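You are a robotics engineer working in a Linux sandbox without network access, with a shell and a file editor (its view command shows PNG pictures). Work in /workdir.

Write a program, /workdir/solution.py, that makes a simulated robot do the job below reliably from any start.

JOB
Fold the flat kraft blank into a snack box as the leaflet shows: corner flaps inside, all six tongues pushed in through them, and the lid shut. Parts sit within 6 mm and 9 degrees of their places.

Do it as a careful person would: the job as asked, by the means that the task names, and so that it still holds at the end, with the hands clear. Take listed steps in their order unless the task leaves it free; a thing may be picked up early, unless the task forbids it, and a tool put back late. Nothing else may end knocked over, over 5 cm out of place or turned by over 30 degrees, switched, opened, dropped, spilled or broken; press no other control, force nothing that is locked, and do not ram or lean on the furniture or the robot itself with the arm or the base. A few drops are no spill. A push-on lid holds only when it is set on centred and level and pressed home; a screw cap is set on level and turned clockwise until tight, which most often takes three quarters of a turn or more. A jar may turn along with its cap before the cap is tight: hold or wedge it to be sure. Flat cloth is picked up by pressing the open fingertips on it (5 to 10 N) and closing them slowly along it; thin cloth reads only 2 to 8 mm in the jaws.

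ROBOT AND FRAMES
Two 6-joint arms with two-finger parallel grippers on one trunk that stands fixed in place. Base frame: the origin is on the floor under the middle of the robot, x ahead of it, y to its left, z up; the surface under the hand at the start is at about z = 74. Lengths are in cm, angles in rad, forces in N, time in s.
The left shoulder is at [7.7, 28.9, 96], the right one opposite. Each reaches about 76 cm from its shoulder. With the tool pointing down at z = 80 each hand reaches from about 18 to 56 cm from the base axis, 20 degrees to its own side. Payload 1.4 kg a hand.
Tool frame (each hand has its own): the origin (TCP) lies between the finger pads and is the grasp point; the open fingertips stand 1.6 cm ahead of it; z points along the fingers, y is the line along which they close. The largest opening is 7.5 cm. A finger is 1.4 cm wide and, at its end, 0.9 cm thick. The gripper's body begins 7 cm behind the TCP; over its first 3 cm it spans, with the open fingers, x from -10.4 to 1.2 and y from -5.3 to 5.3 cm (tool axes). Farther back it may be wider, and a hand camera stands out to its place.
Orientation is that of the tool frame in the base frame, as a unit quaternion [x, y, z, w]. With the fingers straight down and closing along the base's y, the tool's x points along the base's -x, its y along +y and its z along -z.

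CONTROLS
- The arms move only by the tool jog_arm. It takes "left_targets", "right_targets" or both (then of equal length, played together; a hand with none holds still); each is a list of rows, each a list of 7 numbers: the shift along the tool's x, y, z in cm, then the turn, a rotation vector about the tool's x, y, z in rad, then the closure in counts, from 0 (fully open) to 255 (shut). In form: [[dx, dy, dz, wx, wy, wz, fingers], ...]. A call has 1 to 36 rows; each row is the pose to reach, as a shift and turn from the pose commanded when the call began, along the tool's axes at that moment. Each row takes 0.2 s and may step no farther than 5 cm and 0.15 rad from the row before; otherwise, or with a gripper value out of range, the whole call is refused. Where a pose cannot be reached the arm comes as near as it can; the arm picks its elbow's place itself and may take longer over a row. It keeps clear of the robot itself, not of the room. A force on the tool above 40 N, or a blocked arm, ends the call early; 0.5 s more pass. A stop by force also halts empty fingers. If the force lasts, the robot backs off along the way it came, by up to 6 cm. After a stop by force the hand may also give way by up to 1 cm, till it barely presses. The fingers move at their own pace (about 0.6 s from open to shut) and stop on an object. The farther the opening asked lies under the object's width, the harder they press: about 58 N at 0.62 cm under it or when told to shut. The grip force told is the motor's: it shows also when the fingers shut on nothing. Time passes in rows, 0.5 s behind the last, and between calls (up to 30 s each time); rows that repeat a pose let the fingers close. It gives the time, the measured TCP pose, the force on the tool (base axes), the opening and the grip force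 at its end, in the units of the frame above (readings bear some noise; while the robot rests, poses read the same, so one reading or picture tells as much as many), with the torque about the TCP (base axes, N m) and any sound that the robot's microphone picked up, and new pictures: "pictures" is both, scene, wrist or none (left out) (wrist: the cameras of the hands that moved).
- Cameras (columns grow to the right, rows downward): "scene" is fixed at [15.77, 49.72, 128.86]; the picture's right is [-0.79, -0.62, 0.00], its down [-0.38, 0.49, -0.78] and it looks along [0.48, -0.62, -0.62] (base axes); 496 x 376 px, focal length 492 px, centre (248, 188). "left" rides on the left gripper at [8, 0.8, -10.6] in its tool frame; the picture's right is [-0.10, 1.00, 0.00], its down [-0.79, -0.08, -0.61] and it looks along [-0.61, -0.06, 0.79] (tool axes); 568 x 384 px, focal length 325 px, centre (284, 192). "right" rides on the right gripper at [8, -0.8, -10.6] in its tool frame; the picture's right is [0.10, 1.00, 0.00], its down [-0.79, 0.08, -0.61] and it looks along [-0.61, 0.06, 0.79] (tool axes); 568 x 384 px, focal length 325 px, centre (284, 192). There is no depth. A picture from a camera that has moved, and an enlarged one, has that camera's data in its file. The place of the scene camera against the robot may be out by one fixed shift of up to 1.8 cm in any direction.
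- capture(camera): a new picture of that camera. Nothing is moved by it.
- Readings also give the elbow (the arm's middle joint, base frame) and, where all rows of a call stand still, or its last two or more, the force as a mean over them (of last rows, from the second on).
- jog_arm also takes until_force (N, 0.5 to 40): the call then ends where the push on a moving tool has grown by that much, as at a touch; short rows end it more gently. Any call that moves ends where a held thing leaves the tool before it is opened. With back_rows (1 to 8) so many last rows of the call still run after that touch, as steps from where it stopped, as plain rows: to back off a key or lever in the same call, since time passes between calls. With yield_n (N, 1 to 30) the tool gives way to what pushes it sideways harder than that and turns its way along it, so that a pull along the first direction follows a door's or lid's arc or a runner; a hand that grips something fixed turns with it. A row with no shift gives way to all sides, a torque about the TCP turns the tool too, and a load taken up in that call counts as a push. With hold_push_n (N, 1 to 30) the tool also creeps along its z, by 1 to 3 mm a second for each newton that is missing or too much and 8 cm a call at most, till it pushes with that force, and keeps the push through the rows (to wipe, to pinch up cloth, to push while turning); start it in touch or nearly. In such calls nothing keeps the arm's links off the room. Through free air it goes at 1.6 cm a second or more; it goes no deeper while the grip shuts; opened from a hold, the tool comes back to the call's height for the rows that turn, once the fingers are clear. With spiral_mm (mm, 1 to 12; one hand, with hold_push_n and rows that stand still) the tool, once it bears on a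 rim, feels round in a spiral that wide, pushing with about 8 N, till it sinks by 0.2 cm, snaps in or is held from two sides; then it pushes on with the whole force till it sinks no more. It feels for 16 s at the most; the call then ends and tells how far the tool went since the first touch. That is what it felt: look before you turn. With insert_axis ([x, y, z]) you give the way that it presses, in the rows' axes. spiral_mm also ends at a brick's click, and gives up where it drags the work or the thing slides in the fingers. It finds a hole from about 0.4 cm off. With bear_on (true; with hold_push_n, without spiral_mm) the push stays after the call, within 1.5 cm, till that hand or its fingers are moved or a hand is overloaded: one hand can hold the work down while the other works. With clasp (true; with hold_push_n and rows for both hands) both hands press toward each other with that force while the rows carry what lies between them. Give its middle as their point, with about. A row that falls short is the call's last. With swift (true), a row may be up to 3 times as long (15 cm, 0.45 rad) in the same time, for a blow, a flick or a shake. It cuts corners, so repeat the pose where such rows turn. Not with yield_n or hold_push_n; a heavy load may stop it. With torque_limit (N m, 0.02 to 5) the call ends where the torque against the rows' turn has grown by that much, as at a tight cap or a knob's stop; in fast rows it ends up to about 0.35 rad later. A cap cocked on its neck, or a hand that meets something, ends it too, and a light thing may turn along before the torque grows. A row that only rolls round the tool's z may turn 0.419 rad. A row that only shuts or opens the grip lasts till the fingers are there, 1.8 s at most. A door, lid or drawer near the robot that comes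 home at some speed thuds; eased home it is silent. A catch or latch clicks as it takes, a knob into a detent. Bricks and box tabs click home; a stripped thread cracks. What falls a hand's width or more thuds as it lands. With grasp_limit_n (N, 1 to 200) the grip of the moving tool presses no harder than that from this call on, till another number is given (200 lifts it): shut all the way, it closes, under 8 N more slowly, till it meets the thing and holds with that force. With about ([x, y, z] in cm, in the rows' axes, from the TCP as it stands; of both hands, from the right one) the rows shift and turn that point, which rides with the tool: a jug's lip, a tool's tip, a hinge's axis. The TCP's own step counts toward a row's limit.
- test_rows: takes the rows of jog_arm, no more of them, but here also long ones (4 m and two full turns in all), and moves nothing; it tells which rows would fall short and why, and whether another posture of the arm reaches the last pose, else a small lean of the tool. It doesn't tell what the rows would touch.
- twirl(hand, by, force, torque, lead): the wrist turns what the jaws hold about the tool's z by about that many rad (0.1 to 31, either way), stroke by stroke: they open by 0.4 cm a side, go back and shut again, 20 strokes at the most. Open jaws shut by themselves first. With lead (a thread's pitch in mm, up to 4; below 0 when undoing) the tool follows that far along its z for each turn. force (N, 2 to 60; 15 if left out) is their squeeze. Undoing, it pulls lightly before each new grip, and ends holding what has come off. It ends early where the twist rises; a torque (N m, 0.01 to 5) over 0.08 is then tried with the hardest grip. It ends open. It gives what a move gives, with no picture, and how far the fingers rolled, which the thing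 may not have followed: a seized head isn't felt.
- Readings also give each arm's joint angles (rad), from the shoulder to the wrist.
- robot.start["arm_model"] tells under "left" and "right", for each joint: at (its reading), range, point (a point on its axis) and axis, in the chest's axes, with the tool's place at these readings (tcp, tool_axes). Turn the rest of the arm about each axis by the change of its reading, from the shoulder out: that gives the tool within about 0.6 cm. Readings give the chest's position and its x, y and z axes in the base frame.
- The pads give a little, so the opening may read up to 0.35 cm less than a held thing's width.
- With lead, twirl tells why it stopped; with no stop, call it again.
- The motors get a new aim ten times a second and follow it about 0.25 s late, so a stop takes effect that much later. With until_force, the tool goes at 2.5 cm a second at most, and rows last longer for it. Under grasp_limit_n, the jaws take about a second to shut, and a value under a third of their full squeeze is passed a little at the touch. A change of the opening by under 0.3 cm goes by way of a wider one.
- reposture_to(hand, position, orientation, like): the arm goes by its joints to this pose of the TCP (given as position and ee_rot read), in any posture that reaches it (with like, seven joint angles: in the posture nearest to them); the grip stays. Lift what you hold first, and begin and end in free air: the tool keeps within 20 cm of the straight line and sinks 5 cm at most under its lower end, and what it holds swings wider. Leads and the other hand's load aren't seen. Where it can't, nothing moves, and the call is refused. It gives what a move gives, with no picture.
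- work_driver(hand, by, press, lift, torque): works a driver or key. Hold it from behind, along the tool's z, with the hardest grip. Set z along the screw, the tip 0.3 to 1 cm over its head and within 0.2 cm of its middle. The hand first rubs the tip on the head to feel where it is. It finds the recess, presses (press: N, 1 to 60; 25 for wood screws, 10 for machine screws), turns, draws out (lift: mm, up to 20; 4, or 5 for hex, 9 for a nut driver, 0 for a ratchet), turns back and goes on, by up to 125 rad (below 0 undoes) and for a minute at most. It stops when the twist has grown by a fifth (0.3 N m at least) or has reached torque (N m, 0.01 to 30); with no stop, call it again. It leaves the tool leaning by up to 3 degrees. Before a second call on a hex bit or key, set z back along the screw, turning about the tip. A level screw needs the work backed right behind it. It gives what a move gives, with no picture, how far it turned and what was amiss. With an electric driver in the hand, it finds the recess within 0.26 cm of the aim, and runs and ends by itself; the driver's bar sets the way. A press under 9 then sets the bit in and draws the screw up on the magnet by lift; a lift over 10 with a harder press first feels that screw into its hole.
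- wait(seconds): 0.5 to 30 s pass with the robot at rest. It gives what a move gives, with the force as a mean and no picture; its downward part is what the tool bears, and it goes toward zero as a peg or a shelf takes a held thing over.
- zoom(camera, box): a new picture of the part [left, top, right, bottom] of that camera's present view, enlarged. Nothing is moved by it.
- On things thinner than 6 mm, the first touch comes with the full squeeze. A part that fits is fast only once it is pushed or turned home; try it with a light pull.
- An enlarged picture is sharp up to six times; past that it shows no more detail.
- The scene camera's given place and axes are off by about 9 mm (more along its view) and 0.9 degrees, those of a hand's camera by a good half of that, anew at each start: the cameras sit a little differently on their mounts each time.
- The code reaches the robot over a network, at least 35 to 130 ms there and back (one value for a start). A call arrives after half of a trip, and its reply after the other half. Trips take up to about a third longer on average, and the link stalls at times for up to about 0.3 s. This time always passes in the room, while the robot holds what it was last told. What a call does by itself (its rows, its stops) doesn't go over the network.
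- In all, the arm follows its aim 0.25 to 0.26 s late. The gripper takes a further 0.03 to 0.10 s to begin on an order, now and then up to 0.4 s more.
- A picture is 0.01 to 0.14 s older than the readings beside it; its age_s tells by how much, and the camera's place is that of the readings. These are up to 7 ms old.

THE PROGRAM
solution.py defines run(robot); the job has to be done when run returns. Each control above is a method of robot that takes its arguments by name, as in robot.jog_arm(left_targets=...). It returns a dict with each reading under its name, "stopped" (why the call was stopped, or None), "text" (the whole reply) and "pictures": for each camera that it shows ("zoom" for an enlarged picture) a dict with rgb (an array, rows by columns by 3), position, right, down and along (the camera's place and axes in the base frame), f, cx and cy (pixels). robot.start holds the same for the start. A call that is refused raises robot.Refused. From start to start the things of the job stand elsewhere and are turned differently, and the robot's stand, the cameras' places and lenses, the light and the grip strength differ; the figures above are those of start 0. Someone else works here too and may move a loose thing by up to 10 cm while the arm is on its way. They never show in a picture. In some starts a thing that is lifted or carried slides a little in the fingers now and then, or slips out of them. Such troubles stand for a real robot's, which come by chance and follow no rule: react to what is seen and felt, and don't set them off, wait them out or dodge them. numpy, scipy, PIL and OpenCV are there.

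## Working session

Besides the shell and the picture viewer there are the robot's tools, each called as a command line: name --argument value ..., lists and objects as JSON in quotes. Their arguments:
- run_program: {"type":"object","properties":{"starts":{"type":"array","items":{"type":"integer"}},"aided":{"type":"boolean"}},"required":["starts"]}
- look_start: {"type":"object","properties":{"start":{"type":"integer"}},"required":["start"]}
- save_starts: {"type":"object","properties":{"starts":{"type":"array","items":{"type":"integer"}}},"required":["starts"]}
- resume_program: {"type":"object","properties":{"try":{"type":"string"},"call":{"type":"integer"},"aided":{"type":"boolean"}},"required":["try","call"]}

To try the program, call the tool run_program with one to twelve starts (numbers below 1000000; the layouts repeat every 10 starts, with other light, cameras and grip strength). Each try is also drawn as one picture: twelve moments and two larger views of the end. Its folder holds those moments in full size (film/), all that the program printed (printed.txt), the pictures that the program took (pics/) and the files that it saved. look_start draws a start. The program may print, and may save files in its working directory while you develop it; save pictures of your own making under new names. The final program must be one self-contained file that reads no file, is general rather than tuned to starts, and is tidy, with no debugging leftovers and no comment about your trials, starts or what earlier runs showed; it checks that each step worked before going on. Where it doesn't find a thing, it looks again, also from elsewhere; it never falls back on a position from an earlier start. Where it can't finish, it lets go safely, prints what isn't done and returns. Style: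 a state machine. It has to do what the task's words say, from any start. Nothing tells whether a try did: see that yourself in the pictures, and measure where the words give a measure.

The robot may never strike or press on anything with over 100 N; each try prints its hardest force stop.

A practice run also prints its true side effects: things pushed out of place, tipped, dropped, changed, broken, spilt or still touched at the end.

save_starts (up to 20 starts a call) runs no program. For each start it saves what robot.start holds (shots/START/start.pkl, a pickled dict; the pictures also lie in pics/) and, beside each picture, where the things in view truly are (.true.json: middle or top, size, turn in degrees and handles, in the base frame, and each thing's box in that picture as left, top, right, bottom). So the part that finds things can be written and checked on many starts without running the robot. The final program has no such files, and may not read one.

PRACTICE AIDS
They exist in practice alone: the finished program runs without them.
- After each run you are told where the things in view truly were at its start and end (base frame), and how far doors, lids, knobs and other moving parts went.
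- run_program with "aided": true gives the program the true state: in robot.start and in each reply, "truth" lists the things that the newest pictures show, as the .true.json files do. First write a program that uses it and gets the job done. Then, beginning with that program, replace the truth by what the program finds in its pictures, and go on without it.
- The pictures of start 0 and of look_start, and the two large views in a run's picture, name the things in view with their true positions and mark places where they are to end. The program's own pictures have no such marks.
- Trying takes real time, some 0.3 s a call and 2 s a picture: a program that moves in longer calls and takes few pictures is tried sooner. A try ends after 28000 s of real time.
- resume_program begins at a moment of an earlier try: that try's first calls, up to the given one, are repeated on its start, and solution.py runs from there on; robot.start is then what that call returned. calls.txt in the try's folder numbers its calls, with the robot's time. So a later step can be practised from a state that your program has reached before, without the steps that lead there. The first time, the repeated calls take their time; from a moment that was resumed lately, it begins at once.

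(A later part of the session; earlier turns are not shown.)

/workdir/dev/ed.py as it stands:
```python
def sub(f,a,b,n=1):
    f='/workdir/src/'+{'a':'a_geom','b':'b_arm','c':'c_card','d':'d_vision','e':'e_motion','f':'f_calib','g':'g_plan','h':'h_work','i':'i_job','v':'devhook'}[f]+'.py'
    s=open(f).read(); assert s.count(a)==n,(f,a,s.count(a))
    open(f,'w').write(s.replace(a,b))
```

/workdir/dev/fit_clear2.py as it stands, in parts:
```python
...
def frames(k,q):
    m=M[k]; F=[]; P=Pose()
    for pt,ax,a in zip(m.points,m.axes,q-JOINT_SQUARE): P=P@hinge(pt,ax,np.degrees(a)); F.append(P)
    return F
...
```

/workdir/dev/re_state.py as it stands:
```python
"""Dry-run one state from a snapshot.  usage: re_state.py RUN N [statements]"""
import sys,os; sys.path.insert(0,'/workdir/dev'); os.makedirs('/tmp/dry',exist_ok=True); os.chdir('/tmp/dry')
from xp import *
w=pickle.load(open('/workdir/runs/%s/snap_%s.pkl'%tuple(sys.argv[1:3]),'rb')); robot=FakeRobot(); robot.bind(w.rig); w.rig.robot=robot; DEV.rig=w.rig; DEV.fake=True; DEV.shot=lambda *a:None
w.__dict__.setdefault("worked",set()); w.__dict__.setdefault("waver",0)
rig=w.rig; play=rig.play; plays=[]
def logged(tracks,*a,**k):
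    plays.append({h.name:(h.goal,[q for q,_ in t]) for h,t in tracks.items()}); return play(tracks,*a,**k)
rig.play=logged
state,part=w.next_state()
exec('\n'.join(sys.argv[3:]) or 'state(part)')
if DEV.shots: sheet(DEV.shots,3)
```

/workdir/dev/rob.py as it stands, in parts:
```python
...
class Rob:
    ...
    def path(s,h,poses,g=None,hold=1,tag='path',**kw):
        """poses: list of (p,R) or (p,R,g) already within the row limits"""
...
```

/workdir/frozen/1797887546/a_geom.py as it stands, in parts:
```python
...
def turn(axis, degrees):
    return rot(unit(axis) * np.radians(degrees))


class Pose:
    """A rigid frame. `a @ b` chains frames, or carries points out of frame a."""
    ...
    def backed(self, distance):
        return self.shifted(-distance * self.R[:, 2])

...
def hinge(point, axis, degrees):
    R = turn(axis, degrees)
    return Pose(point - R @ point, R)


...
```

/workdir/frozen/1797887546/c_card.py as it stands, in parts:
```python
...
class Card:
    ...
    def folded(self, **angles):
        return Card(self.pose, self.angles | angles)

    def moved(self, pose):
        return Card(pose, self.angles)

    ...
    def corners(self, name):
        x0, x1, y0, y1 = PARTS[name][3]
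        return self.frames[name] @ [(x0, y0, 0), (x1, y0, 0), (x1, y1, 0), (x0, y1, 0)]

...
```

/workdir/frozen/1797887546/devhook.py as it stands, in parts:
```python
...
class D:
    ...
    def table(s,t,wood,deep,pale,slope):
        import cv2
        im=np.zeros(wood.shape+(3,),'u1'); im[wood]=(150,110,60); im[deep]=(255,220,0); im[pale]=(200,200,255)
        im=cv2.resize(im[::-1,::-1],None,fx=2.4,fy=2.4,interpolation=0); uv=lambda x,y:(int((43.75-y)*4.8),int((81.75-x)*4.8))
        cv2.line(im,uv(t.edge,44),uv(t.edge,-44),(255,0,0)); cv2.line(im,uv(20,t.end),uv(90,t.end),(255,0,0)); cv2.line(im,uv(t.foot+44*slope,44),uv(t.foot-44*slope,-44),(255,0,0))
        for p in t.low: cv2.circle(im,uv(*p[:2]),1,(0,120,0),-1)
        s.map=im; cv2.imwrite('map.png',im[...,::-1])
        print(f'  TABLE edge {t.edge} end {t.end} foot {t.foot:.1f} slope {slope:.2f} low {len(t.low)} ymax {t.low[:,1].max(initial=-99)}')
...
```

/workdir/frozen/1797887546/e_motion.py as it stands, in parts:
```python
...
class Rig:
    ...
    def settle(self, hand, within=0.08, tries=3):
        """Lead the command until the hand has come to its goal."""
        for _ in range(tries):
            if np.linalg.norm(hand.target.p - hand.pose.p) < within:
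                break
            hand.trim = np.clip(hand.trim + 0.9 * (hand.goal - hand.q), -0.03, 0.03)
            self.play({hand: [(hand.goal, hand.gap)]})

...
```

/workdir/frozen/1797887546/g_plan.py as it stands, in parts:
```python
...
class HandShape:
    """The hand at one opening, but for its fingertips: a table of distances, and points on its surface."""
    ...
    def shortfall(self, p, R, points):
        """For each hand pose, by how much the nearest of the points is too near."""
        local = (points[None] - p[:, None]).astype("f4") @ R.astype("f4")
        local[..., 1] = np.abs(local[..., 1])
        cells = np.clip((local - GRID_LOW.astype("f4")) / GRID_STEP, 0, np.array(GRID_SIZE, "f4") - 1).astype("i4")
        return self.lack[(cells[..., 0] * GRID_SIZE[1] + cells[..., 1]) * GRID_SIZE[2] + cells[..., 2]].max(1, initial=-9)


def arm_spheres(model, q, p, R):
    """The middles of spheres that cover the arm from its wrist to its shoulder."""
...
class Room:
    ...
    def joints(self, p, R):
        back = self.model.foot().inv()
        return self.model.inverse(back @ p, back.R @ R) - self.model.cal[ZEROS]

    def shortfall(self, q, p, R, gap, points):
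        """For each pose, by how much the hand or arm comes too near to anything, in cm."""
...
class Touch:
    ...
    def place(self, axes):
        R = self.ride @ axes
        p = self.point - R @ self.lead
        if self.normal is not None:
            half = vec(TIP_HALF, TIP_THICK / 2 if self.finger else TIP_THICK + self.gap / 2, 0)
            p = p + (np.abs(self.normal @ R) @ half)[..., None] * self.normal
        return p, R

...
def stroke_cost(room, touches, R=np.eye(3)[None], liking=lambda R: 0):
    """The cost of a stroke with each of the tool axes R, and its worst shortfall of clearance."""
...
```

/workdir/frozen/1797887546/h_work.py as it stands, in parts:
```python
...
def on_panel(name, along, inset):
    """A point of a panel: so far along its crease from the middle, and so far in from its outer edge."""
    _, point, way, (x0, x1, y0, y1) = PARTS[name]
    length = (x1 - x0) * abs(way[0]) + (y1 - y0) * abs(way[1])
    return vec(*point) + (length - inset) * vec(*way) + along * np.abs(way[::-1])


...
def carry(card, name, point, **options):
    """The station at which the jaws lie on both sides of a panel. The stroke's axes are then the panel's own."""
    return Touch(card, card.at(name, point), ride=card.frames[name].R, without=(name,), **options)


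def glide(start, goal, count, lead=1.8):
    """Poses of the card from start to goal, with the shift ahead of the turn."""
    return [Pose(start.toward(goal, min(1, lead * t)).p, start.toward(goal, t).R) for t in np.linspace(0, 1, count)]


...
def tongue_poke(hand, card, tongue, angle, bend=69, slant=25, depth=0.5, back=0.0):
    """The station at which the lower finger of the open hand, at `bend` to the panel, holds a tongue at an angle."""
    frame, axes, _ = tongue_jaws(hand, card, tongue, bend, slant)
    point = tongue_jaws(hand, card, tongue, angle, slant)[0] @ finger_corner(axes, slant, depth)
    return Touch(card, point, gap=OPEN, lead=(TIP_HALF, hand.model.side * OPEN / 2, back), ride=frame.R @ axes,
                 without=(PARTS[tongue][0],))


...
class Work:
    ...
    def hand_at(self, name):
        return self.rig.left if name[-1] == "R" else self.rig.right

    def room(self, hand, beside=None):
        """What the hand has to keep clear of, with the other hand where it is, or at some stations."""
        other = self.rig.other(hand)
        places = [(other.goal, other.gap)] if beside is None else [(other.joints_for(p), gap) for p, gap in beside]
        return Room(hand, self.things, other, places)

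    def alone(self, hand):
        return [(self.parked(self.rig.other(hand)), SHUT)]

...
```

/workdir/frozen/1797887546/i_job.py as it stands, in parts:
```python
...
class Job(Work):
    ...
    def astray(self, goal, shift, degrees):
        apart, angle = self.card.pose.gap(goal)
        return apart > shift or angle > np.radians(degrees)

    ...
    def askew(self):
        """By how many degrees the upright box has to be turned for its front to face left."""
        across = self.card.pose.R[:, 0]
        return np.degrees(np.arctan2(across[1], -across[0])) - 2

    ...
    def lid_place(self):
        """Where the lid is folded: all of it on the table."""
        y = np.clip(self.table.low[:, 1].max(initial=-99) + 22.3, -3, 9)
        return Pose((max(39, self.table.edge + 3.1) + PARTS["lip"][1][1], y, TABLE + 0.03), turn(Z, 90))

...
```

```bash
cd /workdir; cat > /tmp/e1.py <<'EOF'
import sys; sys.path.insert(0,'dev')
from ed import sub
sub('i','''            if abs(self.askew()) > 8:
''','''            if self.astray(self.standing_place(), 2.5, 7):
''')
sub('i','''    def askew(self):
        """By how many degrees the upright box has to be turned for its front to face left."""
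        across = self.card.pose.R[:, 0]
        return np.degrees(np.arctan2(across[1], -across[0])) - 2

''','')
sub('i','''    # The states.
''','''    def standing_place(self, heading=182):
        """Where the box is shut: on its floor, with its front toward the left hand."""
        floor = Pose((max(46, self.table.edge + 8), 9, TABLE + 0.03), turn(Z, heading))
        return floor @ self.card.frames["floor"].inv() @ self.card.pose

    # The states.
''')
sub('i','''        card, hand, swing = self.card, self.rig.left, 66
        edge = card.creases["floor"][0]
        end = self.lid_place() @ (1, 17.3, 0) - 5.7 * turn(Z, swing)[:, 0]
''','''        card, hand, swing = self.card.folded(skirtR=90.5), self.rig.left, 70
        edge, end = card.creases["floor"][0], card.moved(self.standing_place(90 + swing)).creases["floor"][0]
''')
sub('i','''They also turn the box to face the left hand."""''','''They also bring the box to its place."""''')
sub('i','''        middle = card.corners("floor").mean(0)
        stations = [carry(card.moved(hinge(middle, Z, angle) @ card.pose), wall, on_panel(wall, -0.9, 1.1), gap=4.5)
                    for angle in np.linspace(0, self.askew(), 4)]
''','''        stations = [carry(card.moved(pose), wall, on_panel(wall, -0.5, 1), gap=4.5)
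                    for pose in glide(card.pose, self.standing_place(), 4, 1)]
''')
sub('h','''.backed(3.2), stations[0].gap)
''','''.backed(3.2), stations[0].gap)
        self.rig.settle(hand, 0.2)
''')
sub('h','''def tongue_poke(hand, card, tongue, angle, bend=69, slant=25''','''def tongue_poke(hand, card, tongue, angle, bend=POKE, slant=25''')
sub('h','''        for angle in (0, 20, 40, 55, 69):''','''        for angle in (0, 20, 40, 55, 66, POKE):''')
sub('h','''# How deep a finger''','''POKE = 76  # How far a skirt's tongue is pushed in, in degrees. It springs back to about 45.
# How deep a finger''')
sub('i','''"lidtongue" + side, 69).pose()''','''"lidtongue" + side, POKE).pose()''')
sub('h','''HOLDS = ((0.6, 0.15), (0.6, 0.3),''','''HOLDS = ((0.6, 0.18), (0.6, 0.3),''')
EOF
python3 /tmp/e1.py; cat > /tmp/t2.py <<'EOF'
import warnings; warnings.simplefilter('ignore')
for side in 'RL':
  hand=w.hand_at(side); card=w.card.folded(lip=90,skirtL=90,skirtR=90); room=w.room(hand,w.alone(hand)); out=[]
  for bend in (69,73,76,79):
    st=[tongue_poke(hand,card,'lidtongue'+side,0,bend,back=2.5),tongue_poke(hand,card,'lidtongue'+side,0,bend),tongue_poke(hand,card,'lidtongue'+side,bend,bend)]
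    r=[]
    for t in st:
        p,R=t.place(np.eye(3)[None]); q=room.joints(p,R); sh=HandShape.of(t.gap)
        h=(p[:, 2:] + R[:, 2] @ sh.corners.T - TABLE); 
        arm=arm_spheres(room.model,q,p,R)
        r.append((stroke_cost(room,[t])[0][0],h.min(),(arm[...,2]-TABLE-ARM_RADII).min(),sh.shortfall(p,R,w.things)[0]))
    r=np.array(r); out.append(f"{bend}: cost {r[:,0].max():.1f} h {r[:,1].min():.2f} arm {r[:,2].min():.1f} things {r[:,3].max():.1f} |")
  print(side,*out)
EOF
for s in 40 41 42 43 44 45 47 49; do n=$(grep "STATE.*push_lid" runs/077_start$s/log.txt | head -1 | cut -d' ' -f2); python3 dev/re_state.py 077_start$s $n "exec(open('/tmp/t2.py').read())"; done
```

```text
R 69: cost -0.1 h 1.10 arm 8.6 things -3.1 | 73: cost 3.8 h 0.77 arm 7.5 things -3.1 | 76: cost 7.8 h 0.49 arm 6.6 things -3.1 | 79: cost inf h 0.17 arm 5.7 things -3.1 |
L 69: cost 0.0 h 1.09 arm 8.6 things 0.0 | 73: cost 1.1 h 0.76 arm 7.5 things 0.3 | 76: cost 3.7 h 0.48 arm 6.6 things 1.1 | 79: cost 6.8 h 0.15 arm 5.7 things 1.9 |
R 69: cost -0.1 h 1.09 arm 8.6 things -3.1 | 73: cost 0.2 h 0.76 arm 7.5 things -3.1 | 76: cost 1.3 h 0.48 arm 6.6 things -3.1 | 79: cost 2.4 h 0.16 arm 5.7 things -3.1 |
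L 69: cost -0.1 h 1.08 arm 8.6 things -0.5 | 73: cost 0.3 h 0.75 arm 7.4 things 0.0 | 76: cost 2.6 h 0.47 arm 6.6 things 0.8 | 79: cost 5.3 h 0.14 arm 5.6 things 1.6 |
R 69: cost -0.1 h 1.11 arm 8.6 things -3.1 | 73: cost 0.2 h 0.77 arm 7.5 things -3.1 | 76: cost 1.3 h 0.49 arm 6.6 things -3.1 | 79: cost 2.3 h 0.17 arm 5.7 things -3.1 |
L 69: cost 0.7 h 1.06 arm 8.6 things 0.2 | 73: cost 1.9 h 0.73 arm 7.4 things 0.6 | 76: cost 3.7 h 0.45 arm 6.5 things 1.1 | 79: cost 5.4 h 0.13 arm 5.6 things 1.6 |
R 69: cost -0.1 h 1.07 arm 8.6 things -3.1 | 73: cost 0.3 h 0.74 arm 7.5 things -3.1 | 76: cost 1.4 h 0.46 arm 6.6 things -3.1 | 79: cost 2.4 h 0.14 arm 5.7 things -3.1 |
L 69: cost 2.1 h 1.06 arm 8.6 things 0.6 | 73: cost 4.0 h 0.73 arm 7.4 things 1.2 | 76: cost 4.8 h 0.45 arm 6.5 things 1.3 | 79: cost 8.6 h 0.12 arm 5.6 things 2.0 |
R 69: cost -0.1 h 1.08 arm 8.6 things -3.1 | 73: cost 0.3 h 0.74 arm 7.5 things -3.1 | 76: cost 1.4 h 0.46 arm 6.6 things -3.1 | 79: cost 2.6 h 0.14 arm 5.6 things -3.1 |
L 69: cost 0.9 h 1.08 arm 8.6 things 0.3 | 73: cost 1.9 h 0.75 arm 7.5 things 0.6 | 76: cost 3.7 h 0.47 arm 6.6 things 1.1 | 79: cost 5.8 h 0.15 arm 5.7 things 1.8 |
R 69: cost -0.1 h 1.11 arm 8.6 things -3.1 | 73: cost 0.6 h 0.78 arm 7.5 things -3.1 | 76: cost 4.4 h 0.50 arm 6.6 things -3.1 | 79: cost 8.7 h 0.18 arm 5.7 things -3.1 |
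L 69: cost -0.1 h 1.11 arm 8.6 things -1.9 | 73: cost 0.2 h 0.78 arm 7.5 things -0.8 | 76: cost 1.2 h 0.50 arm 6.6 things 0.1 | 79: cost 5.1 h 0.18 arm 5.7 things 0.4 |
R 69: cost -0.1 h 1.06 arm 8.6 things -3.1 | 73: cost 4.1 h 0.73 arm 7.4 things -3.1 | 76: cost 8.1 h 0.45 arm 6.5 things -3.1 | 79: cost inf h 0.12 arm 5.6 things -3.1 |
L 69: cost -0.1 h 1.07 arm 8.6 things -0.3 | 73: cost 1.1 h 0.73 arm 7.4 things 0.3 | 76: cost 4.5 h 0.46 arm 6.6 things 1.0 | 79: cost 8.7 h 0.13 arm 5.6 things 1.8 |
R 69: cost -0.1 h 1.11 arm 8.6 things -3.1 | 73: cost 0.2 h 0.78 arm 7.5 things -3.1 | 76: cost 1.2 h 0.50 arm 6.6 things -3.1 | 79: cost 4.6 h 0.18 arm 5.7 things -3.0 |
L 69: cost 0.5 h 1.09 arm 8.6 things -0.3 | 73: cost 5.7 h 0.76 arm 7.5 things 0.3 | 76: cost inf h 0.48 arm 6.6 things 1.0 | 79: cost inf h 0.15 arm 5.7 things 1.7 |
```

```bash
cd /workdir; ls; wc -l src/*; grep -n "POKE" src/*.py
```

```text
dev
frozen
pics
runs
shots
solution.py
src
start0
      0 src/__pycache__
     89 src/a_geom.py
    104 src/b_arm.py
    158 src/c_card.py
    260 src/d_vision.py
     94 src/devhook.py
    192 src/e_motion.py
    103 src/f_calib.py
    225 src/g_plan.py
    551 src/h_work.py
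    447 src/i_job.py
   2223 total
src/h_work.py:7:POKE = 76  # How far a skirt's tongue is pushed in, in degrees. It springs back to about 45.
src/h_work.py:131:def tongue_poke(hand, card, tongue, angle, bend=POKE, slant=25, depth=0.5, back=0.0):
src/h_work.py:416:        for angle in (0, 20, 40, 55, 66, POKE):
src/i_job.py:344:        beside = [(tongue_poke(hand, cards[-1], "lidtongue" + side, POKE).pose(), OPEN)]wc: src/__pycache__: Is a directory
```

```bash
cd /workdir; cat src/h_work.py
```

```text
from g_plan import *  # DEV

# ---------------------------------------------------------------- strokes

MIRROR = np.diag([1.0, -1, 1])
ONE_FINGER = 2.5  # The opening at which one finger works alone.
POKE = 76  # How far a skirt's tongue is pushed in, in degrees. It springs back to about 45.
# How deep a finger goes in over a wall's tongue, and how far toward the lid. After a miss the next is tried.
HOLDS = ((0.6, 0.18), (0.6, 0.3), (0.55, 0), (0.5, 0.2), (0.6, -0.15))


def held(hand, heading, dip, roll):
    """Tool axes from the left hand's heading, dip and roll in degrees; the right hand's are their mirror image."""
    R = turn(Z, heading) @ turn(Y, dip - 90) @ DOWN @ turn(Z, roll)
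    return R if hand.model.side > 0 else MIRROR @ R @ MIRROR


def grid(hand, headings, dips, rolls):
    return np.array([held(hand, heading, dip, roll) for heading in headings for dip in dips for roll in rolls])


def from_the_side(hand):
    """Tool axes with which to push toward the other hand, and how much each is disliked."""
    return grid(hand, range(-90, -29, 15), (15, 25, 35), range(-120, 121, 30)), lambda R: hand.model.side * R[:, 1, 2]


def lower_finger(R):
    return -np.sign(R[2, 1])


def on_panel(name, along, inset):
    """A point of a panel: so far along its crease from the middle, and so far in from its outer edge."""
    _, point, way, (x0, x1, y0, y1) = PARTS[name]
    length = (x1 - x0) * abs(way[0]) + (y1 - y0) * abs(way[1])
    return vec(*point) + (length - inset) * vec(*way) + along * np.abs(way[::-1])


def bearing(card, name, point, **options):
    """The station at which the fingertips bear on the outside of a panel."""
    return Touch(card, card.at(name, point, -0.05), -card.frames[name].R[:, 2], without=(name,), **options)


def carry(card, name, point, **options):
    """The station at which the jaws lie on both sides of a panel. The stroke's axes are then the panel's own."""
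    return Touch(card, card.at(name, point), ride=card.frames[name].R, without=(name,), **options)


def glide(start, goal, count, lead=1.8):
    """Poses of the card from start to goal, with the shift ahead of the turn."""
    return [Pose(start.toward(goal, min(1, lead * t)).p, start.toward(goal, t).R) for t in np.linspace(0, 1, count)]


def pinch_axes(name, slants):
    """Axes, in a panel's frame, of jaws that take its outer edge, at these slants in degrees."""
    way = vec(*PARTS[name][2], 0)
    return np.array([turn(Z, slant) @ aim(-way, y=side * Z) for slant in slants for side in (1, -1)])


def slip_under(card, name, along, finger, depth=0.6):
    """Stations at which one finger comes down beside a panel's outer edge and slides under it."""
    def station(inset, height, **options):
        x, y, _ = card.at(name, on_panel(name, along, inset))
        return Touch(card, vec(x, y, TABLE + height), Z, ONE_FINGER, finger, **options)
    edge = card.at(name, on_panel(name, along, 0))[2] - TABLE
    low = max(0.08, edge - 1.3)
    return [station(-1.3, edge + 1.5), station(-1.3, low), station(depth, low, without=(name,))]


class Lift:
    """A stroke in which the side of the shut fingers bears on a panel's edge, lifts it and lays the panel over.

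    The cards are the states that it goes through. The hand dips along the crease, and leans outward by so many
    degrees at the panel's slopes of 25, 90, 150 and 180. From the slope `upright` on, the fingertips bear on its face."""

    def __init__(self, hand, cards, name, along, dip, leans, upright=45, inset=0.8):
        first, side, edge = cards[0], hand.model.side, on_panel(name, along, 0)
        self.out = first.pose.R @ (*PARTS[name][2], 0)
        crease = np.cross(Z, self.out)
        ahead = crease * np.sign(crease @ (1, -side, 0))
        heading = np.c_[ahead, np.cross(Z, ahead), Z]

        def slope(card):
            way = card.frames[name].R @ (*PARTS[name][2], 0)
            return 90 + np.degrees(np.arctan2(-way @ self.out, way[2]))

        def axes(card):
            return turn(crease, np.interp(slope(card), (25, 90, 150, 180), leans)) @ heading @ held(hand, 0, dip, 0)

        def on_edge(card, away=0.0, up=0.0):
            corner = (TIP_HALF, -np.sign(axes(card)[:, 1] @ self.out) * TIP_THICK / 2, 0)
            return Touch(card, card.at(name, edge) + away * self.out + (up - below) * Z, lead=corner,
                         ride=axes(card), without=(name,))

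        def on_face(card):
            point = on_panel(name, along, np.interp(slope(card), (90, 120), (0.8, inset)))
            return bearing(card, name, point, ride=axes(card))

        below = np.clip(first.at(name, edge)[2] - TABLE - 0.03, 0, 0.8)
        self.on_table = below < 0.8
        self.above, self.beside, self.begun = on_edge(first, 1.0, 2.5), on_edge(first, 1.0), on_edge(first, 0, 0.7)
        self.met = on_edge(first)
        self.rise = [on_edge(card) for card in cards if 16 < slope(card) <= upright - 20]
        self.over = [on_face(card) for card in cards if slope(card) > upright]
        self.stations = [self.beside, on_edge(first, -1.5), self.over[0]] + self.rise[::-3] + self.over[::-3]


def tongue_jaws(hand, card, tongue, bend, slant):
    """For jaws at `bend` degrees to a tongue's panel: their frame at its root (x along the fingers' way,
    z toward the finger that lies on the panel's edge), their axes, and how high that edge is in the frame."""
    panel, root, way, _ = PARTS[tongue]
    way = vec(*way, 0)
    frame = card.folded(**{tongue: bend}).frames[tongue] @ Pose((*root, 0), np.c_[way, np.cross(Z, way), Z])
    strip = np.abs(on_panel(panel, 0, 0)[0] - root[0])
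    return frame, aim(X, y=-hand.model.side * Z) @ turn(Y, -slant), strip * np.sin(np.radians(bend))


def finger_corner(axes, slant, depth):
    """Where, in the frame of a tongue, a slanting finger's corner lies when it is so deep in and in the middle."""
    short, long = depth * np.tan(np.radians(slant)), depth / np.tan(np.radians(slant))
    return depth * X + (min(long, 2 * TIP_HALF / np.cos(np.radians(slant)) - short) - short) / 2 * np.cross(axes[:, 1], X)


def tongue_clamp(hand, card, tongue, bend, hold=HOLDS[0], slant=25, gap=None, back=0.0):
    """The station at which the jaws hold the strip between a tongue's root and the panel's edge."""
    frame, axes, edge = tongue_jaws(hand, card, tongue, bend, slant)
    corner = finger_corner(axes, slant, hold[0]) + (0, -hand.model.side * hold[1], edge / 2)
    return Touch(card, frame @ corner, gap=gap or edge + 0.1,
                 lead=(TIP_HALF, 0, back), ride=frame.R @ axes, without=(PARTS[tongue][0],))


def tongue_poke(hand, card, tongue, angle, bend=POKE, slant=25, depth=0.5, back=0.0):
    """The station at which the lower finger of the open hand, at `bend` to the panel, holds a tongue at an angle."""
    frame, axes, _ = tongue_jaws(hand, card, tongue, bend, slant)
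    point = tongue_jaws(hand, card, tongue, angle, slant)[0] @ finger_corner(axes, slant, depth)
    return Touch(card, point, gap=OPEN, lead=(TIP_HALF, hand.model.side * OPEN / 2, back), ride=frame.R @ axes,
                 without=(PARTS[tongue][0],))


def tongue_rule(hand, card, tongue, bend, reach, slant=25, gap=3.0):
    """The station at which one finger lies on the panel's edge like a rule and reaches so far over the tongue."""
    frame, axes, edge = tongue_jaws(hand, card, tongue, bend, slant)
    return Touch(card, frame @ (reach, 0, edge - 0.15 - gap / 2), gap=gap, lead=(0, 0, -0.5), ride=frame.R @ axes,
                 without=(PARTS[tongue][0],))


# ---------------------------------------------------------------- the hands at the card

class Work:
    """What the hands do at the card. With the lid toward the robot, the left hand has the card's right side."""

    def __init__(self, rig, card, things):
        """The card is as it is believed to be, and `seen` as it last was seen. `worked` holds the creases that may
        have changed. `waver` grows with each trouble in a row, and lets other plans than the best have their turn."""
        self.rig, self.card, self.seen, self.things = rig, card, card, things
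        self.worked, self.waver = set(), 0

    def best(self, costs, scale=0.4):
        return np.argmin(costs + scale * self.waver * RANDOM.uniform(size=len(costs)))

    def hand_at(self, name):
        return self.rig.left if name[-1] == "R" else self.rig.right

    def room(self, hand, beside=None):
        """What the hand has to keep clear of, with the other hand where it is, or at some stations."""
        other = self.rig.other(hand)
        places = [(other.goal, other.gap)] if beside is None else [(other.joints_for(p), gap) for p, gap in beside]
        return Room(hand, self.things, other, places)

    def alone(self, hand):
        return [(self.parked(self.rig.other(hand)), SHUT)]

    def choose(self, hand, touches, choices, liking=lambda R: 0, beside=None, free=False):
        """The best of some tool axes for a stroke. Where they are free and room is short, others near them are tried."""
        room = self.room(hand, beside)
        cost, worst = stroke_cost(room, touches, choices, liking)
        for spread in (0.1, 0.05) if free and worst[np.argmin(cost)] > 0 else ():
            choices = np.array([rot(RANDOM.normal(0, spread * (k > 0), 3)) @ R
                                for R in choices[np.argsort(cost)[:4]] for k in range(20)])
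            cost, worst = stroke_cost(room, touches, choices, liking)
        best = self.best(cost)
        DEV.say("choose", hand, touches[0].ride @ choices[best], cost[best], worst[best])  # DEV
        if not np.isfinite(cost[best]):
            raise Trouble(f"the {hand.name} hand has no way to reach the card")
        return choices[best]

    def pick(self, hand, strokes, beside=None):
        """The best of some strokes, each given with its stations and a cost of its own."""
        room = self.room(hand, beside)
        costs = [stroke_cost(room, stations)[0][0] + cost for _, stations, cost in strokes]
        if not np.isfinite(min(costs)):
            raise Trouble(f"the {hand.name} hand has no way to reach the card")
        DEV.say("pick", hand, strokes[np.argmin(costs)][1][0].ride, min(costs), stroke_cost(room, strokes[np.argmin(costs)][1])[1][0])  # DEV
        return strokes[self.best(costs)][0]

    def go(self, hand, pose, gap=SHUT):
        end = hand.joints_for(pose)
        if np.abs(end - hand.goal).max() > 1e-3 or gap != hand.gap:
            way = find_way(self.room(hand), hand.goal, end, max(gap, hand.gap), self.card)
            if way is None:
                raise Trouble(f"the {hand.name} hand finds no free way")
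            self.rig.play({hand: hand.swing(way, gap)})
            if np.linalg.norm(hand.pose.p - pose.p) > 0.5 or hand.checks < 4: DEV.note("LAG", hand.name, hand.pose.p - pose.p, hand.checks)  # DEV
            hand.check()

    def follow(self, hand, touches, axes=np.eye(3), step=1.0, rest=0):
        """Run through the stations, and take the card to be as at the last."""
        self.rig.move(hand, *[touch.pose(axes) for touch in touches], step=step, rest=rest)
        self.card = touches[-1].card

    def parked(self, hand):
        return Pose((33, 24 * hand.model.side, 90), held(hand, -20, 75, 0))

    def overlook(self, hand):
        return Pose((41, 10 * hand.model.side, 95), held(hand, -60, 80, 0))

    def stand_aside(self, hand):
        self.go(hand, Pose((28, 36 * hand.model.side, 97), DOWN))

    def park(self, hand):
        self.go(hand, self.parked(hand))

    def withdraw(self, hand, distance=3.0):
        """Draw a hand back along its fingers, or, where the arm does not allow that, as nearly so as it can."""
        hand.push, back = np.zeros(3), -hand.target.R[:, 2]
        ways = [unit(back + share * aside) for share in (0, 0.4, 0.8, 1.6) for aside in (Z, X, -X)]
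        ends = [hand.target.shifted(distance * way) for way in ways]
        self.rig.move(hand, next((end for end in ends if hand.model.joints_for(end) is not None), ends[0]), step=0.7)

    def pin(self, hand, cards, name, point, beside, force=12, choices=None, leaving=(), waiting=None):
        """Press on a panel that lies on the table, so that it stays there while the other hand works beside.

        That hand first goes to where it is waiting. A wrist that stands over the fingertips presses hardest."""
        touches = [Touch(card, card.at(name, point, 0.03), Z) for card in cards]
        if choices is None:
            choices = grid(hand, range(-90, 1, 15), (35, 45, 55, 65, 75), range(-120, 121, 30))
        axes = self.choose(hand, touches + list(leaving), choices,
                           lambda R: 0.04 * np.linalg.norm(R[:, :2] @ WRIST_IN_HAND, axis=1), beside, free=True)
        if waiting:
            self.park(hand)
        self.go(self.rig.other(hand), *waiting or self.alone(hand)[0])
        self.go(hand, touches[0].pose(axes).shifted(3 * Z))
        self.follow(hand, touches[:1], axes, step=0.7)
        self.rig.press(hand, -force * Z)
        return axes

    def unpin(self, hand):
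        self.rig.press(hand, 0 * Z)
        self.rig.move(hand, hand.target.backed(1.5).shifted(2 * Z))

    def look_at(self, hand, point):
        nominal = held(hand, -65, 78, 0)
        touch = Touch(self.card, point, lead=hand.model.camera_in_hand() @ (0, -6, 28))
        axes = self.choose(hand, [touch], grid(hand, range(-95, -15, 15), (62, 70, 78, 86), (-15, 0, 15)),
                           lambda R: 2 * (3 - (R * nominal).sum((1, 2))))
        self.go(hand, touch.pose(axes))

    def look_from(self, hand, eye, point):
        camera = hand.model.camera_in_hand()
        touch, way = Touch(self.card, eye, lead=camera.p), unit(point - eye)
        axes = self.choose(hand, [touch], grid(hand, range(-90, 91, 15), range(66, 99, 8), range(-60, 61, 20)),
                           lambda R: 6 * np.linalg.norm(way @ R @ camera.R - unit((0, -0.3, 1)), axis=1))
        self.go(hand, touch.pose(axes))

    def vantages(self, hand, count):
        """Poses over the blank whose views tell most about the arm's model, the first from high above."""
        model, random, room = hand.model, np.random.default_rng(1), self.room(hand)
        eye, middle, found = model.camera_in_hand(), self.card.at("back", (0, 6)), []
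        for _ in range(1500):
            R = held(hand, *random.uniform((-90, 30, -120), (20, 90, 120)))
            lead = eye @ (random.uniform(20, 30) * vec(0, -0.25, 1))
            pose = Pose(middle + random.uniform(-4, 4, 3) * (1, 1, 0) - R @ lead, R)
            q = model.joints_for(pose, 0.2) if (R @ eye.R)[2, 2] < -0.5 and pose.p[2] > TABLE + 6 else None
            if q is not None and q[2] > 0.6 and room.shortfall(q[None], pose.p[None], R[None], SHUT, np.zeros((0, 3)))[0] < -3.5:
                found.append((pose, q, model.camera_slopes(q) * CAL_SPREAD * np.repeat((10, 300), 3)[:, None]))
        known, chosen = np.eye(len(CAL_MEAN)), []
        while found and len(chosen) < count:
< truncated lines 277-302 >
...it.card

    def sight(self, hand, free=()):
        """The card as this hand sees it from where it is, which takes out what its arm's model misses there."""
        view = self.rig.view(hand)
        if DEV.fake: return self.card  # DEV
        believed = view.pose
        view.align(self.card, 40)

        def refine(guess):
            return Fit(guess, [view], STILL, dict.fromkeys(free, 4), (0.5, 0.5, 0.5, 2, 2, 2))

        fit = mend(refine(self.card), refine, free)
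        error = fit.views[0].pose @ believed.inv()
        DEV.sighted(self, hand, fit, error, free)  # DEV
        if min(fit.share(), fit.share(free or NAMES)) < 0.7 or np.linalg.norm(error @ hand.pose.p - hand.pose.p) > 1.2:
            raise Trouble("the card is not where it was")
        return fit.card.moved(error.inv() @ fit.card.pose)

    def plan_lift(self, hand, cards, name, along):
        lifts = [(Lift(hand, cards, name, along, dip, (-5, lean, lean, 0)), -0.01 * lean - 0.005 * dip)
                 for dip in (50, 55, 60, 70, 80) for lean in (30, 45)]
        return self.pick(hand, [(lift, lift.stations, cost) for lift, cost in lifts], self.alone(hand))

    def catch(self, hand, lift, force):
        """Bring the fingers against the panel's edge and begin to lift it. Gives how far off they met it."""
        rig = self.rig
        for down in (3, 4, 5, 4, 5) if lift.on_table else (0,):
            self.go(hand, lift.above.pose())
            rig.move(hand, lift.beside.pose(), step=0.6)
            rig.press(hand, -down * Z)
            rig.move(hand, lift.met.pose(), step=0.4)
            rig.press(hand, -down * Z - (force + 0.35 * down) * lift.out)
            offset = hand.pose.p - hand.target.p
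            DEV.note("edge", down, offset @ lift.out, offset[2])  # DEV
            if not lift.on_table:
                return np.zeros(3)
            if offset @ lift.out > -1:
                offset = np.clip(offset @ lift.out, -0.5, 0.3) * lift.out + np.clip(offset[2], -0.5, 0.5) * Z
                hand.push = 0.6 * Z - force * lift.out
                rig.move(hand, lift.begun.pose().shifted(offset), step=0.3)
                DEV.note("begun", (hand.pose.p - hand.target.p) @ lift.out, (hand.pose.p - hand.target.p)[2])  # DEV
                if (hand.pose.p - hand.target.p) @ lift.out > -1:
                    return offset
            rig.press(hand, 0 * Z)
            rig.move(hand, hand.target.shifted(2.5 * Z))
        raise Trouble("the fingers do not catch the card's edge")

    def lift(self, hand, lift, force):
        """Make a lifting stroke, up to where the fingertips come to bear on the panel's face."""
        offset = self.catch(hand, lift, force)
        hand.push = -0.8 * force * lift.out
        self.rig.move(hand, *[touch.pose().shifted(offset) for touch in lift.rise], lift.over[0].pose(), step=0.4)
        DEV.note("risen", (hand.pose.p - hand.target.p) @ lift.out, (hand.pose.p - hand.target.p)[2])  # DEV
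        hand.push = 0 * Z

    def fold(self, name, last, rest, base, pin_at, beside=()):
        """With its base pinned, lay a side panel or a flap over to the last angle, so that it springs back to rest."""
        hand = self.hand_at(name)
        other, before = self.rig.other(hand), self.card
        flat = before.folded(**{base: 0})
        cards = [flat.folded(**{name: angle}) for angle in np.linspace(flat.angles[name], last, 17)]
        lift = self.plan_lift(hand, cards, name, 0.4 * name.startswith("lidflap"))
        self.pin(other, [flat, cards[-1]], base, pin_at,
                 [(touch.pose(), touch.gap) for touch in lift.stations + list(beside)])
        self.lift(hand, lift, 3 * (flat.angles[name] < 45))
        self.follow(hand, lift.over[1:], step=0.8, rest=1)
        self.rig.settle(hand)
        DEV.truth("over", name); DEV.shot(self)  # DEV
        self.rig.call("wait", seconds=4)
        self.follow(hand, [touch for touch in lift.over[::-1] if touch.card.angles[name] > rest - 8])
        self.card = before.folded(**{name: rest, base: min(before.angles[base], 9)})
        self.withdraw(hand)

    def crease(self, tongue, hold, rule):
        """Bend an upright side wall's tongue in too far with the jaws, and smooth it back to its proper angle."""
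        rig, hand, wall, before = self.rig, self.hand_at(tongue), PARTS[tongue][0], self.card
        entry = np.clip(before.angles[wall] - 34, 28, 42)
        self.go(hand, tongue_clamp(hand, before, tongue, entry, hold, gap=ONE_FINGER, back=2.5).pose(), ONE_FINGER)
        rig.settle(hand)
        seen = self.sight(hand, [wall])
        pushed, upright = seen.folded(**{wall: 93}), seen.folded(**{wall: 79})
        self.follow(hand, [tongue_clamp(hand, seen, tongue, entry, hold)], step=0.4, rest=1)
        rig.settle(hand)
        DEV.truth("entered", wall, tongue, hand=hand)  # DEV
        rig.grip(hand, SHUT, grasp_limit_n=4)
        DEV.truth("gripped", wall, tongue, hand=hand)  # DEV
        self.follow(hand, [tongue_clamp(hand, pushed, tongue, 57, hold)], step=0.3, rest=8)
        DEV.truth("swept", wall, tongue, hand=hand)  # DEV
        self.follow(hand, [tongue_clamp(hand, upright, tongue, 42, hold)], step=0.3)
        DEV.truth("back", wall, tongue, hand=hand)  # DEV
        rig.move(hand, tongue_rule(hand, upright, tongue, 42, -0.3).pose(), step=0.5, gap=3.0, rest=2)
        DEV.truth("opened", wall, tongue, hand=hand)  # DEV
        self.follow(hand, [tongue_rule(hand, upright, tongue, rule, reach) for reach in (-0.3, 1.7)], step=0.4, rest=5)
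        DEV.truth("ruled", wall, tongue, hand=hand)  # DEV
        rig.grip(hand, 5.0)
        self.withdraw(hand, 4.5)
        DEV.truth("left", wall, tongue, hand=hand)  # DEV
        self.card = before.folded(**{tongue: 65, wall: 76})

    def poke(self, tongue, force=3.5):
        """Push a skirt's tongue in through the flap behind it, while the other hand holds the lip."""
        rig, hand, skirt, before = self.rig, self.hand_at(tongue), PARTS[tongue][0], self.card
        holder, inward = rig.other(hand), -hand.model.side * Y
        self.go(hand, tongue_poke(hand, before.folded(**{skirt: 90}), tongue, 0, back=2.5).pose(), OPEN)
        rig.settle(hand)
        seen = self.sight(hand, [skirt, "lip"])
        if seen.angles["lip"] < 78:
            raise Trouble("the lip is not held upright")
        upright = seen.folded(**{skirt: 90})
        first = tongue_poke(hand, seen, tongue, 0).point - tongue_poke(hand, upright, tongue, 0).point
        rig.move(hand, tongue_poke(hand, upright, tongue, 0).pose().shifted(first - 0.3 * inward), step=0.4, rest=1)
        rig.settle(hand)
        rig.press(holder, -12 * Z)
        for angle in (0, 20, 40, 55, 66, POKE):
            touch = tongue_poke(hand, upright, tongue, angle)
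            share = min(1, 0.4 + angle / 30)
            hand.push = force * share * (max(0.5, np.cos(np.radians(angle))) * inward + np.sin(np.radians(angle)) * Z)
            holder.push = -12 * Z - 0.7 * (hand.push @ inward) * inward
            rig.play({hand: hand.line([touch.pose()], 0.1), holder: [(holder.goal, SHUT)]}, 2)
            DEV.note("poke", angle, hand.pose.p - hand.target.p, holder.pose.p - holder.target.p)  # DEV
        DEV.truth("poked", "lip", skirt, tongue, "lidflap" + skirt[-1], hand=hand); DEV.shot(self)  # DEV
        rig.call("wait", seconds=2)
        hand.push, holder.push = 0 * Z, -5 * Z
        rig.play({hand: hand.line([tongue_poke(hand, upright, tongue, 45).pose()], 0.1), holder: [(holder.goal, SHUT)]}, 3)
        self.withdraw(hand)
        self.card = before.folded(**{tongue: 38})

    def gauge(self, tongue):
        """Measure a tongue: a wall's slantwise from across the card, a skirt's from above."""
        hand, panel = self.hand_at(tongue), PARTS[tongue][0]
        if panel.startswith("skirt"):
            eye, free, most = (-3, -6 * hand.model.side, 22), (panel, "lidflap" + panel[-1], "lip"), 75
        else:
            hand, eye, free, most = self.rig.other(hand), (-12, -20 * hand.model.side, 15), (), 100
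        point = self.card.at(tongue, TONGUES[tongue].mean(0))
        self.park(self.rig.other(hand))
        self.look_from(hand, point + eye, point)
        view = self.rig.close_up(hand, point, 2.5)
        if DEV.fake: return  # DEV
        DEV.store(self, view, "zoom_" + tongue)  # DEV
        self.card = self.seen = self.card.folded(**{tongue: gauge_tongue(self.card, tongue, view, free, most) - 1.5})
        DEV.gauged(self, tongue)  # DEV

    def pinch_stroke(self, hand, cards, name, along=0.0, depth=1.0, gap=ONE_FINGER, beside=None, slants=range(-45, 46, 15)):
        stations = [carry(card, name, on_panel(name, along, depth), gap=gap) for card in cards]
        return stations, self.choose(hand, stations, pinch_axes(name, slants), beside=beside)

    def pinch(self, hand, stations, axes, force=8):
        """Take a panel's outer edge between the jaws and carry it through these stations."""
        self.go(hand, stations[0].pose(axes).backed(3.2), stations[0].gap)
        self.rig.settle(hand, 0.2)
        self.follow(hand, stations[:1], axes, 0.6)
        self.rig.grip(hand, SHUT, grasp_limit_n=force)
        self.follow(hand, stations[1:] or stations, axes, 0.8, 1)

    def let_go(self, hand):
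        self.rig.grip(hand, ONE_FINGER)
        self.withdraw(hand)

    def lean_out(self, name, last, rest, base, pin_at):
        """With its base pinned, bend an upright panel back to the last angle, so that it springs forward to rest."""
        hand, before = self.hand_at(name), self.card
        cards = [before.folded(**{name: angle, base: 0}) for angle in np.linspace(before.angles[name], last, 5)]
        stations, axes = self.pinch_stroke(hand, cards, name, beside=self.alone(hand))
        self.pin(self.rig.other(hand), cards[:1], base, pin_at, [(touch.pose(axes), touch.gap) for touch in stations[::4]])
        self.pinch(hand, *self.pinch_stroke(hand, cards, name))
        DEV.truth("leant", name)  # DEV
        self.rig.call("wait", seconds=2)
        self.let_go(hand)
        self.card = before.folded(**{name: rest})

    def squeeze(self, force):
        """Let the hands push toward each other."""
        for hand in self.rig.hands:
            hand.push = -force * hand.model.side * Y
        self.rig.play({hand: [(hand.goal, hand.gap)] for hand in self.rig.hands}, 4)

    def clasp(self, poses, force=3.0):
        """Take the box between both hands, by its side walls, and carry it through these poses."""
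        rig, shut, ways = self.rig, self.card.folded(wallL=90, wallR=90), {}
        for side in SIDES:
            hand, wall = self.hand_at(side), "wall" + side
            stations = [bearing(shut.moved(pose), wall, on_panel(wall, 1.3, 1.3), ride=pose.R @ poses[0].R.T)
                        for pose in poses]
            axes = self.choose(hand, stations[::4], *from_the_side(hand), self.alone(hand))
            ways[hand] = [touch.pose(axes) for touch in stations]
        for hand in rig.hands:
            self.park(hand)
        for hand in rig.hands:
            self.go(hand, ways[hand][0].shifted(3 * hand.model.side * Y))
        rig.play({hand: hand.line(ways[hand][:1], 0.3) for hand in rig.hands})
        DEV.truth("clasp", "floor", "front", "wallL", "wallR", "frontflapL", "frontflapR", "backflapL", "backflapR")  # DEV
        self.squeeze(force)
        DEV.truth("squeezed", "floor", "front", "wallL", "wallR", "frontflapL", "frontflapR", "backflapL", "backflapR"); DEV.shot(self)  # DEV
        rig.play({hand: [(hand.joints_for(pose), SHUT) for pose in ways[hand]] for hand in rig.hands}, 1)
        self.card = shut.moved(poses[-1])
        self.squeeze(0)
        rig.play({hand: hand.line([hand.target.shifted(3 * hand.model.side * Y)], 0.4) for hand in rig.hands})

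    def plan_drag(self, goal):
        """The grip that slides the open card farthest toward a pose. A panel that lies low is first lifted from below."""
        rig, card, plans = self.rig, self.card, []
        for hand, name, along in ((rig.right, "wallL", 0), (rig.left, "wallR", 0), (rig.right, "front", -4),
                                  (rig.right, "front", 0), (rig.right, "front", 4)):
            room, point = self.room(hand, self.alone(hand)), on_panel(name, along, 1.0)
            low = card.angles[name] < 35
            raised = card.folded(**{name: 50}) if low else card
            if low and card.at(name, on_panel(name, along, 0))[2] < TABLE + 1:
                continue
            stations = [carry(raised.moved(pose), name, point, gap=ONE_FINGER) for pose in glide(card.pose, goal, 19)]
            choices = pinch_axes(name, (-30, -15, 0, 15, 30))
            costs = np.maximum.accumulate([stroke_cost(room, [touch], choices)[0] for touch in stations[::2]])
            for k, axes in enumerate(choices):
                count, lying = np.sum(costs[:, k] < 1), stations[0].ride @ axes
                if count > 1:
                    under = slip_under(card, name, along, lower_finger(lying)) if low else []
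                    cost = costs[count - 1, k] - count + 0.3 * abs(k // 2 - 2)
                    cost += stroke_cost(room, under, lying[None])[0][0] if low else 0
                    plans.append((cost, hand, name, point, axes, under, stations[:2 * count - 1]))
        if not any(np.isfinite(plan[0]) for plan in plans):
            raise Trouble("no hand can take hold of the card")
        DEV.note("drag", *[f"{p[1].name} {p[2]} {len(p[6])} {p[0]:.1f}" for p in sorted(plans, key=lambda plan: plan[0])[:1]])  # DEV
        return plans[self.best([plan[0] for plan in plans], 2)][1:]

    def drag(self, goal):
        """Take the open card by a panel and slide it toward a pose, as far as one grip goes."""
        rig, card = self.rig, self.card
        hand, name, point, axes, under, stations = self.plan_drag(goal)
        other, lying = rig.other(hand), stations[0].ride @ axes
        if under:
            self.pin(other, [card], "floor", (-0.2 * point[0], 3),
                     [(under[1].pose(lying), ONE_FINGER), (stations[0].pose(axes), ONE_FINGER)], 8,
                     waiting=(under[0].pose(lying), ONE_FINGER))
            self.follow(hand, under[1:2], lying, rest=1)
            rig.settle(hand)
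            self.follow(hand, under[2:] + [bearing(card.folded(**{name: angle}), name, point, gap=ONE_FINGER,
                                                   finger=lower_finger(lying)) for angle in (22, 30, 38)], lying, 0.6)
            self.follow(hand, stations[:1], axes, 0.6, 1)
            rig.grip(hand, SHUT, grasp_limit_n=25)
            self.unpin(other)
            self.park(other)
        else:
            self.park(other)
            self.pinch(hand, stations[:1], axes, 25)
        self.follow(hand, stations[1:], axes, 1.5, 1)
        DEV.shot(self)  # DEV
        self.let_go(hand)
        self.card = card.folded(**{name: 25 if under else card.angles[name]}).moved(self.card.pose)
        return name
```

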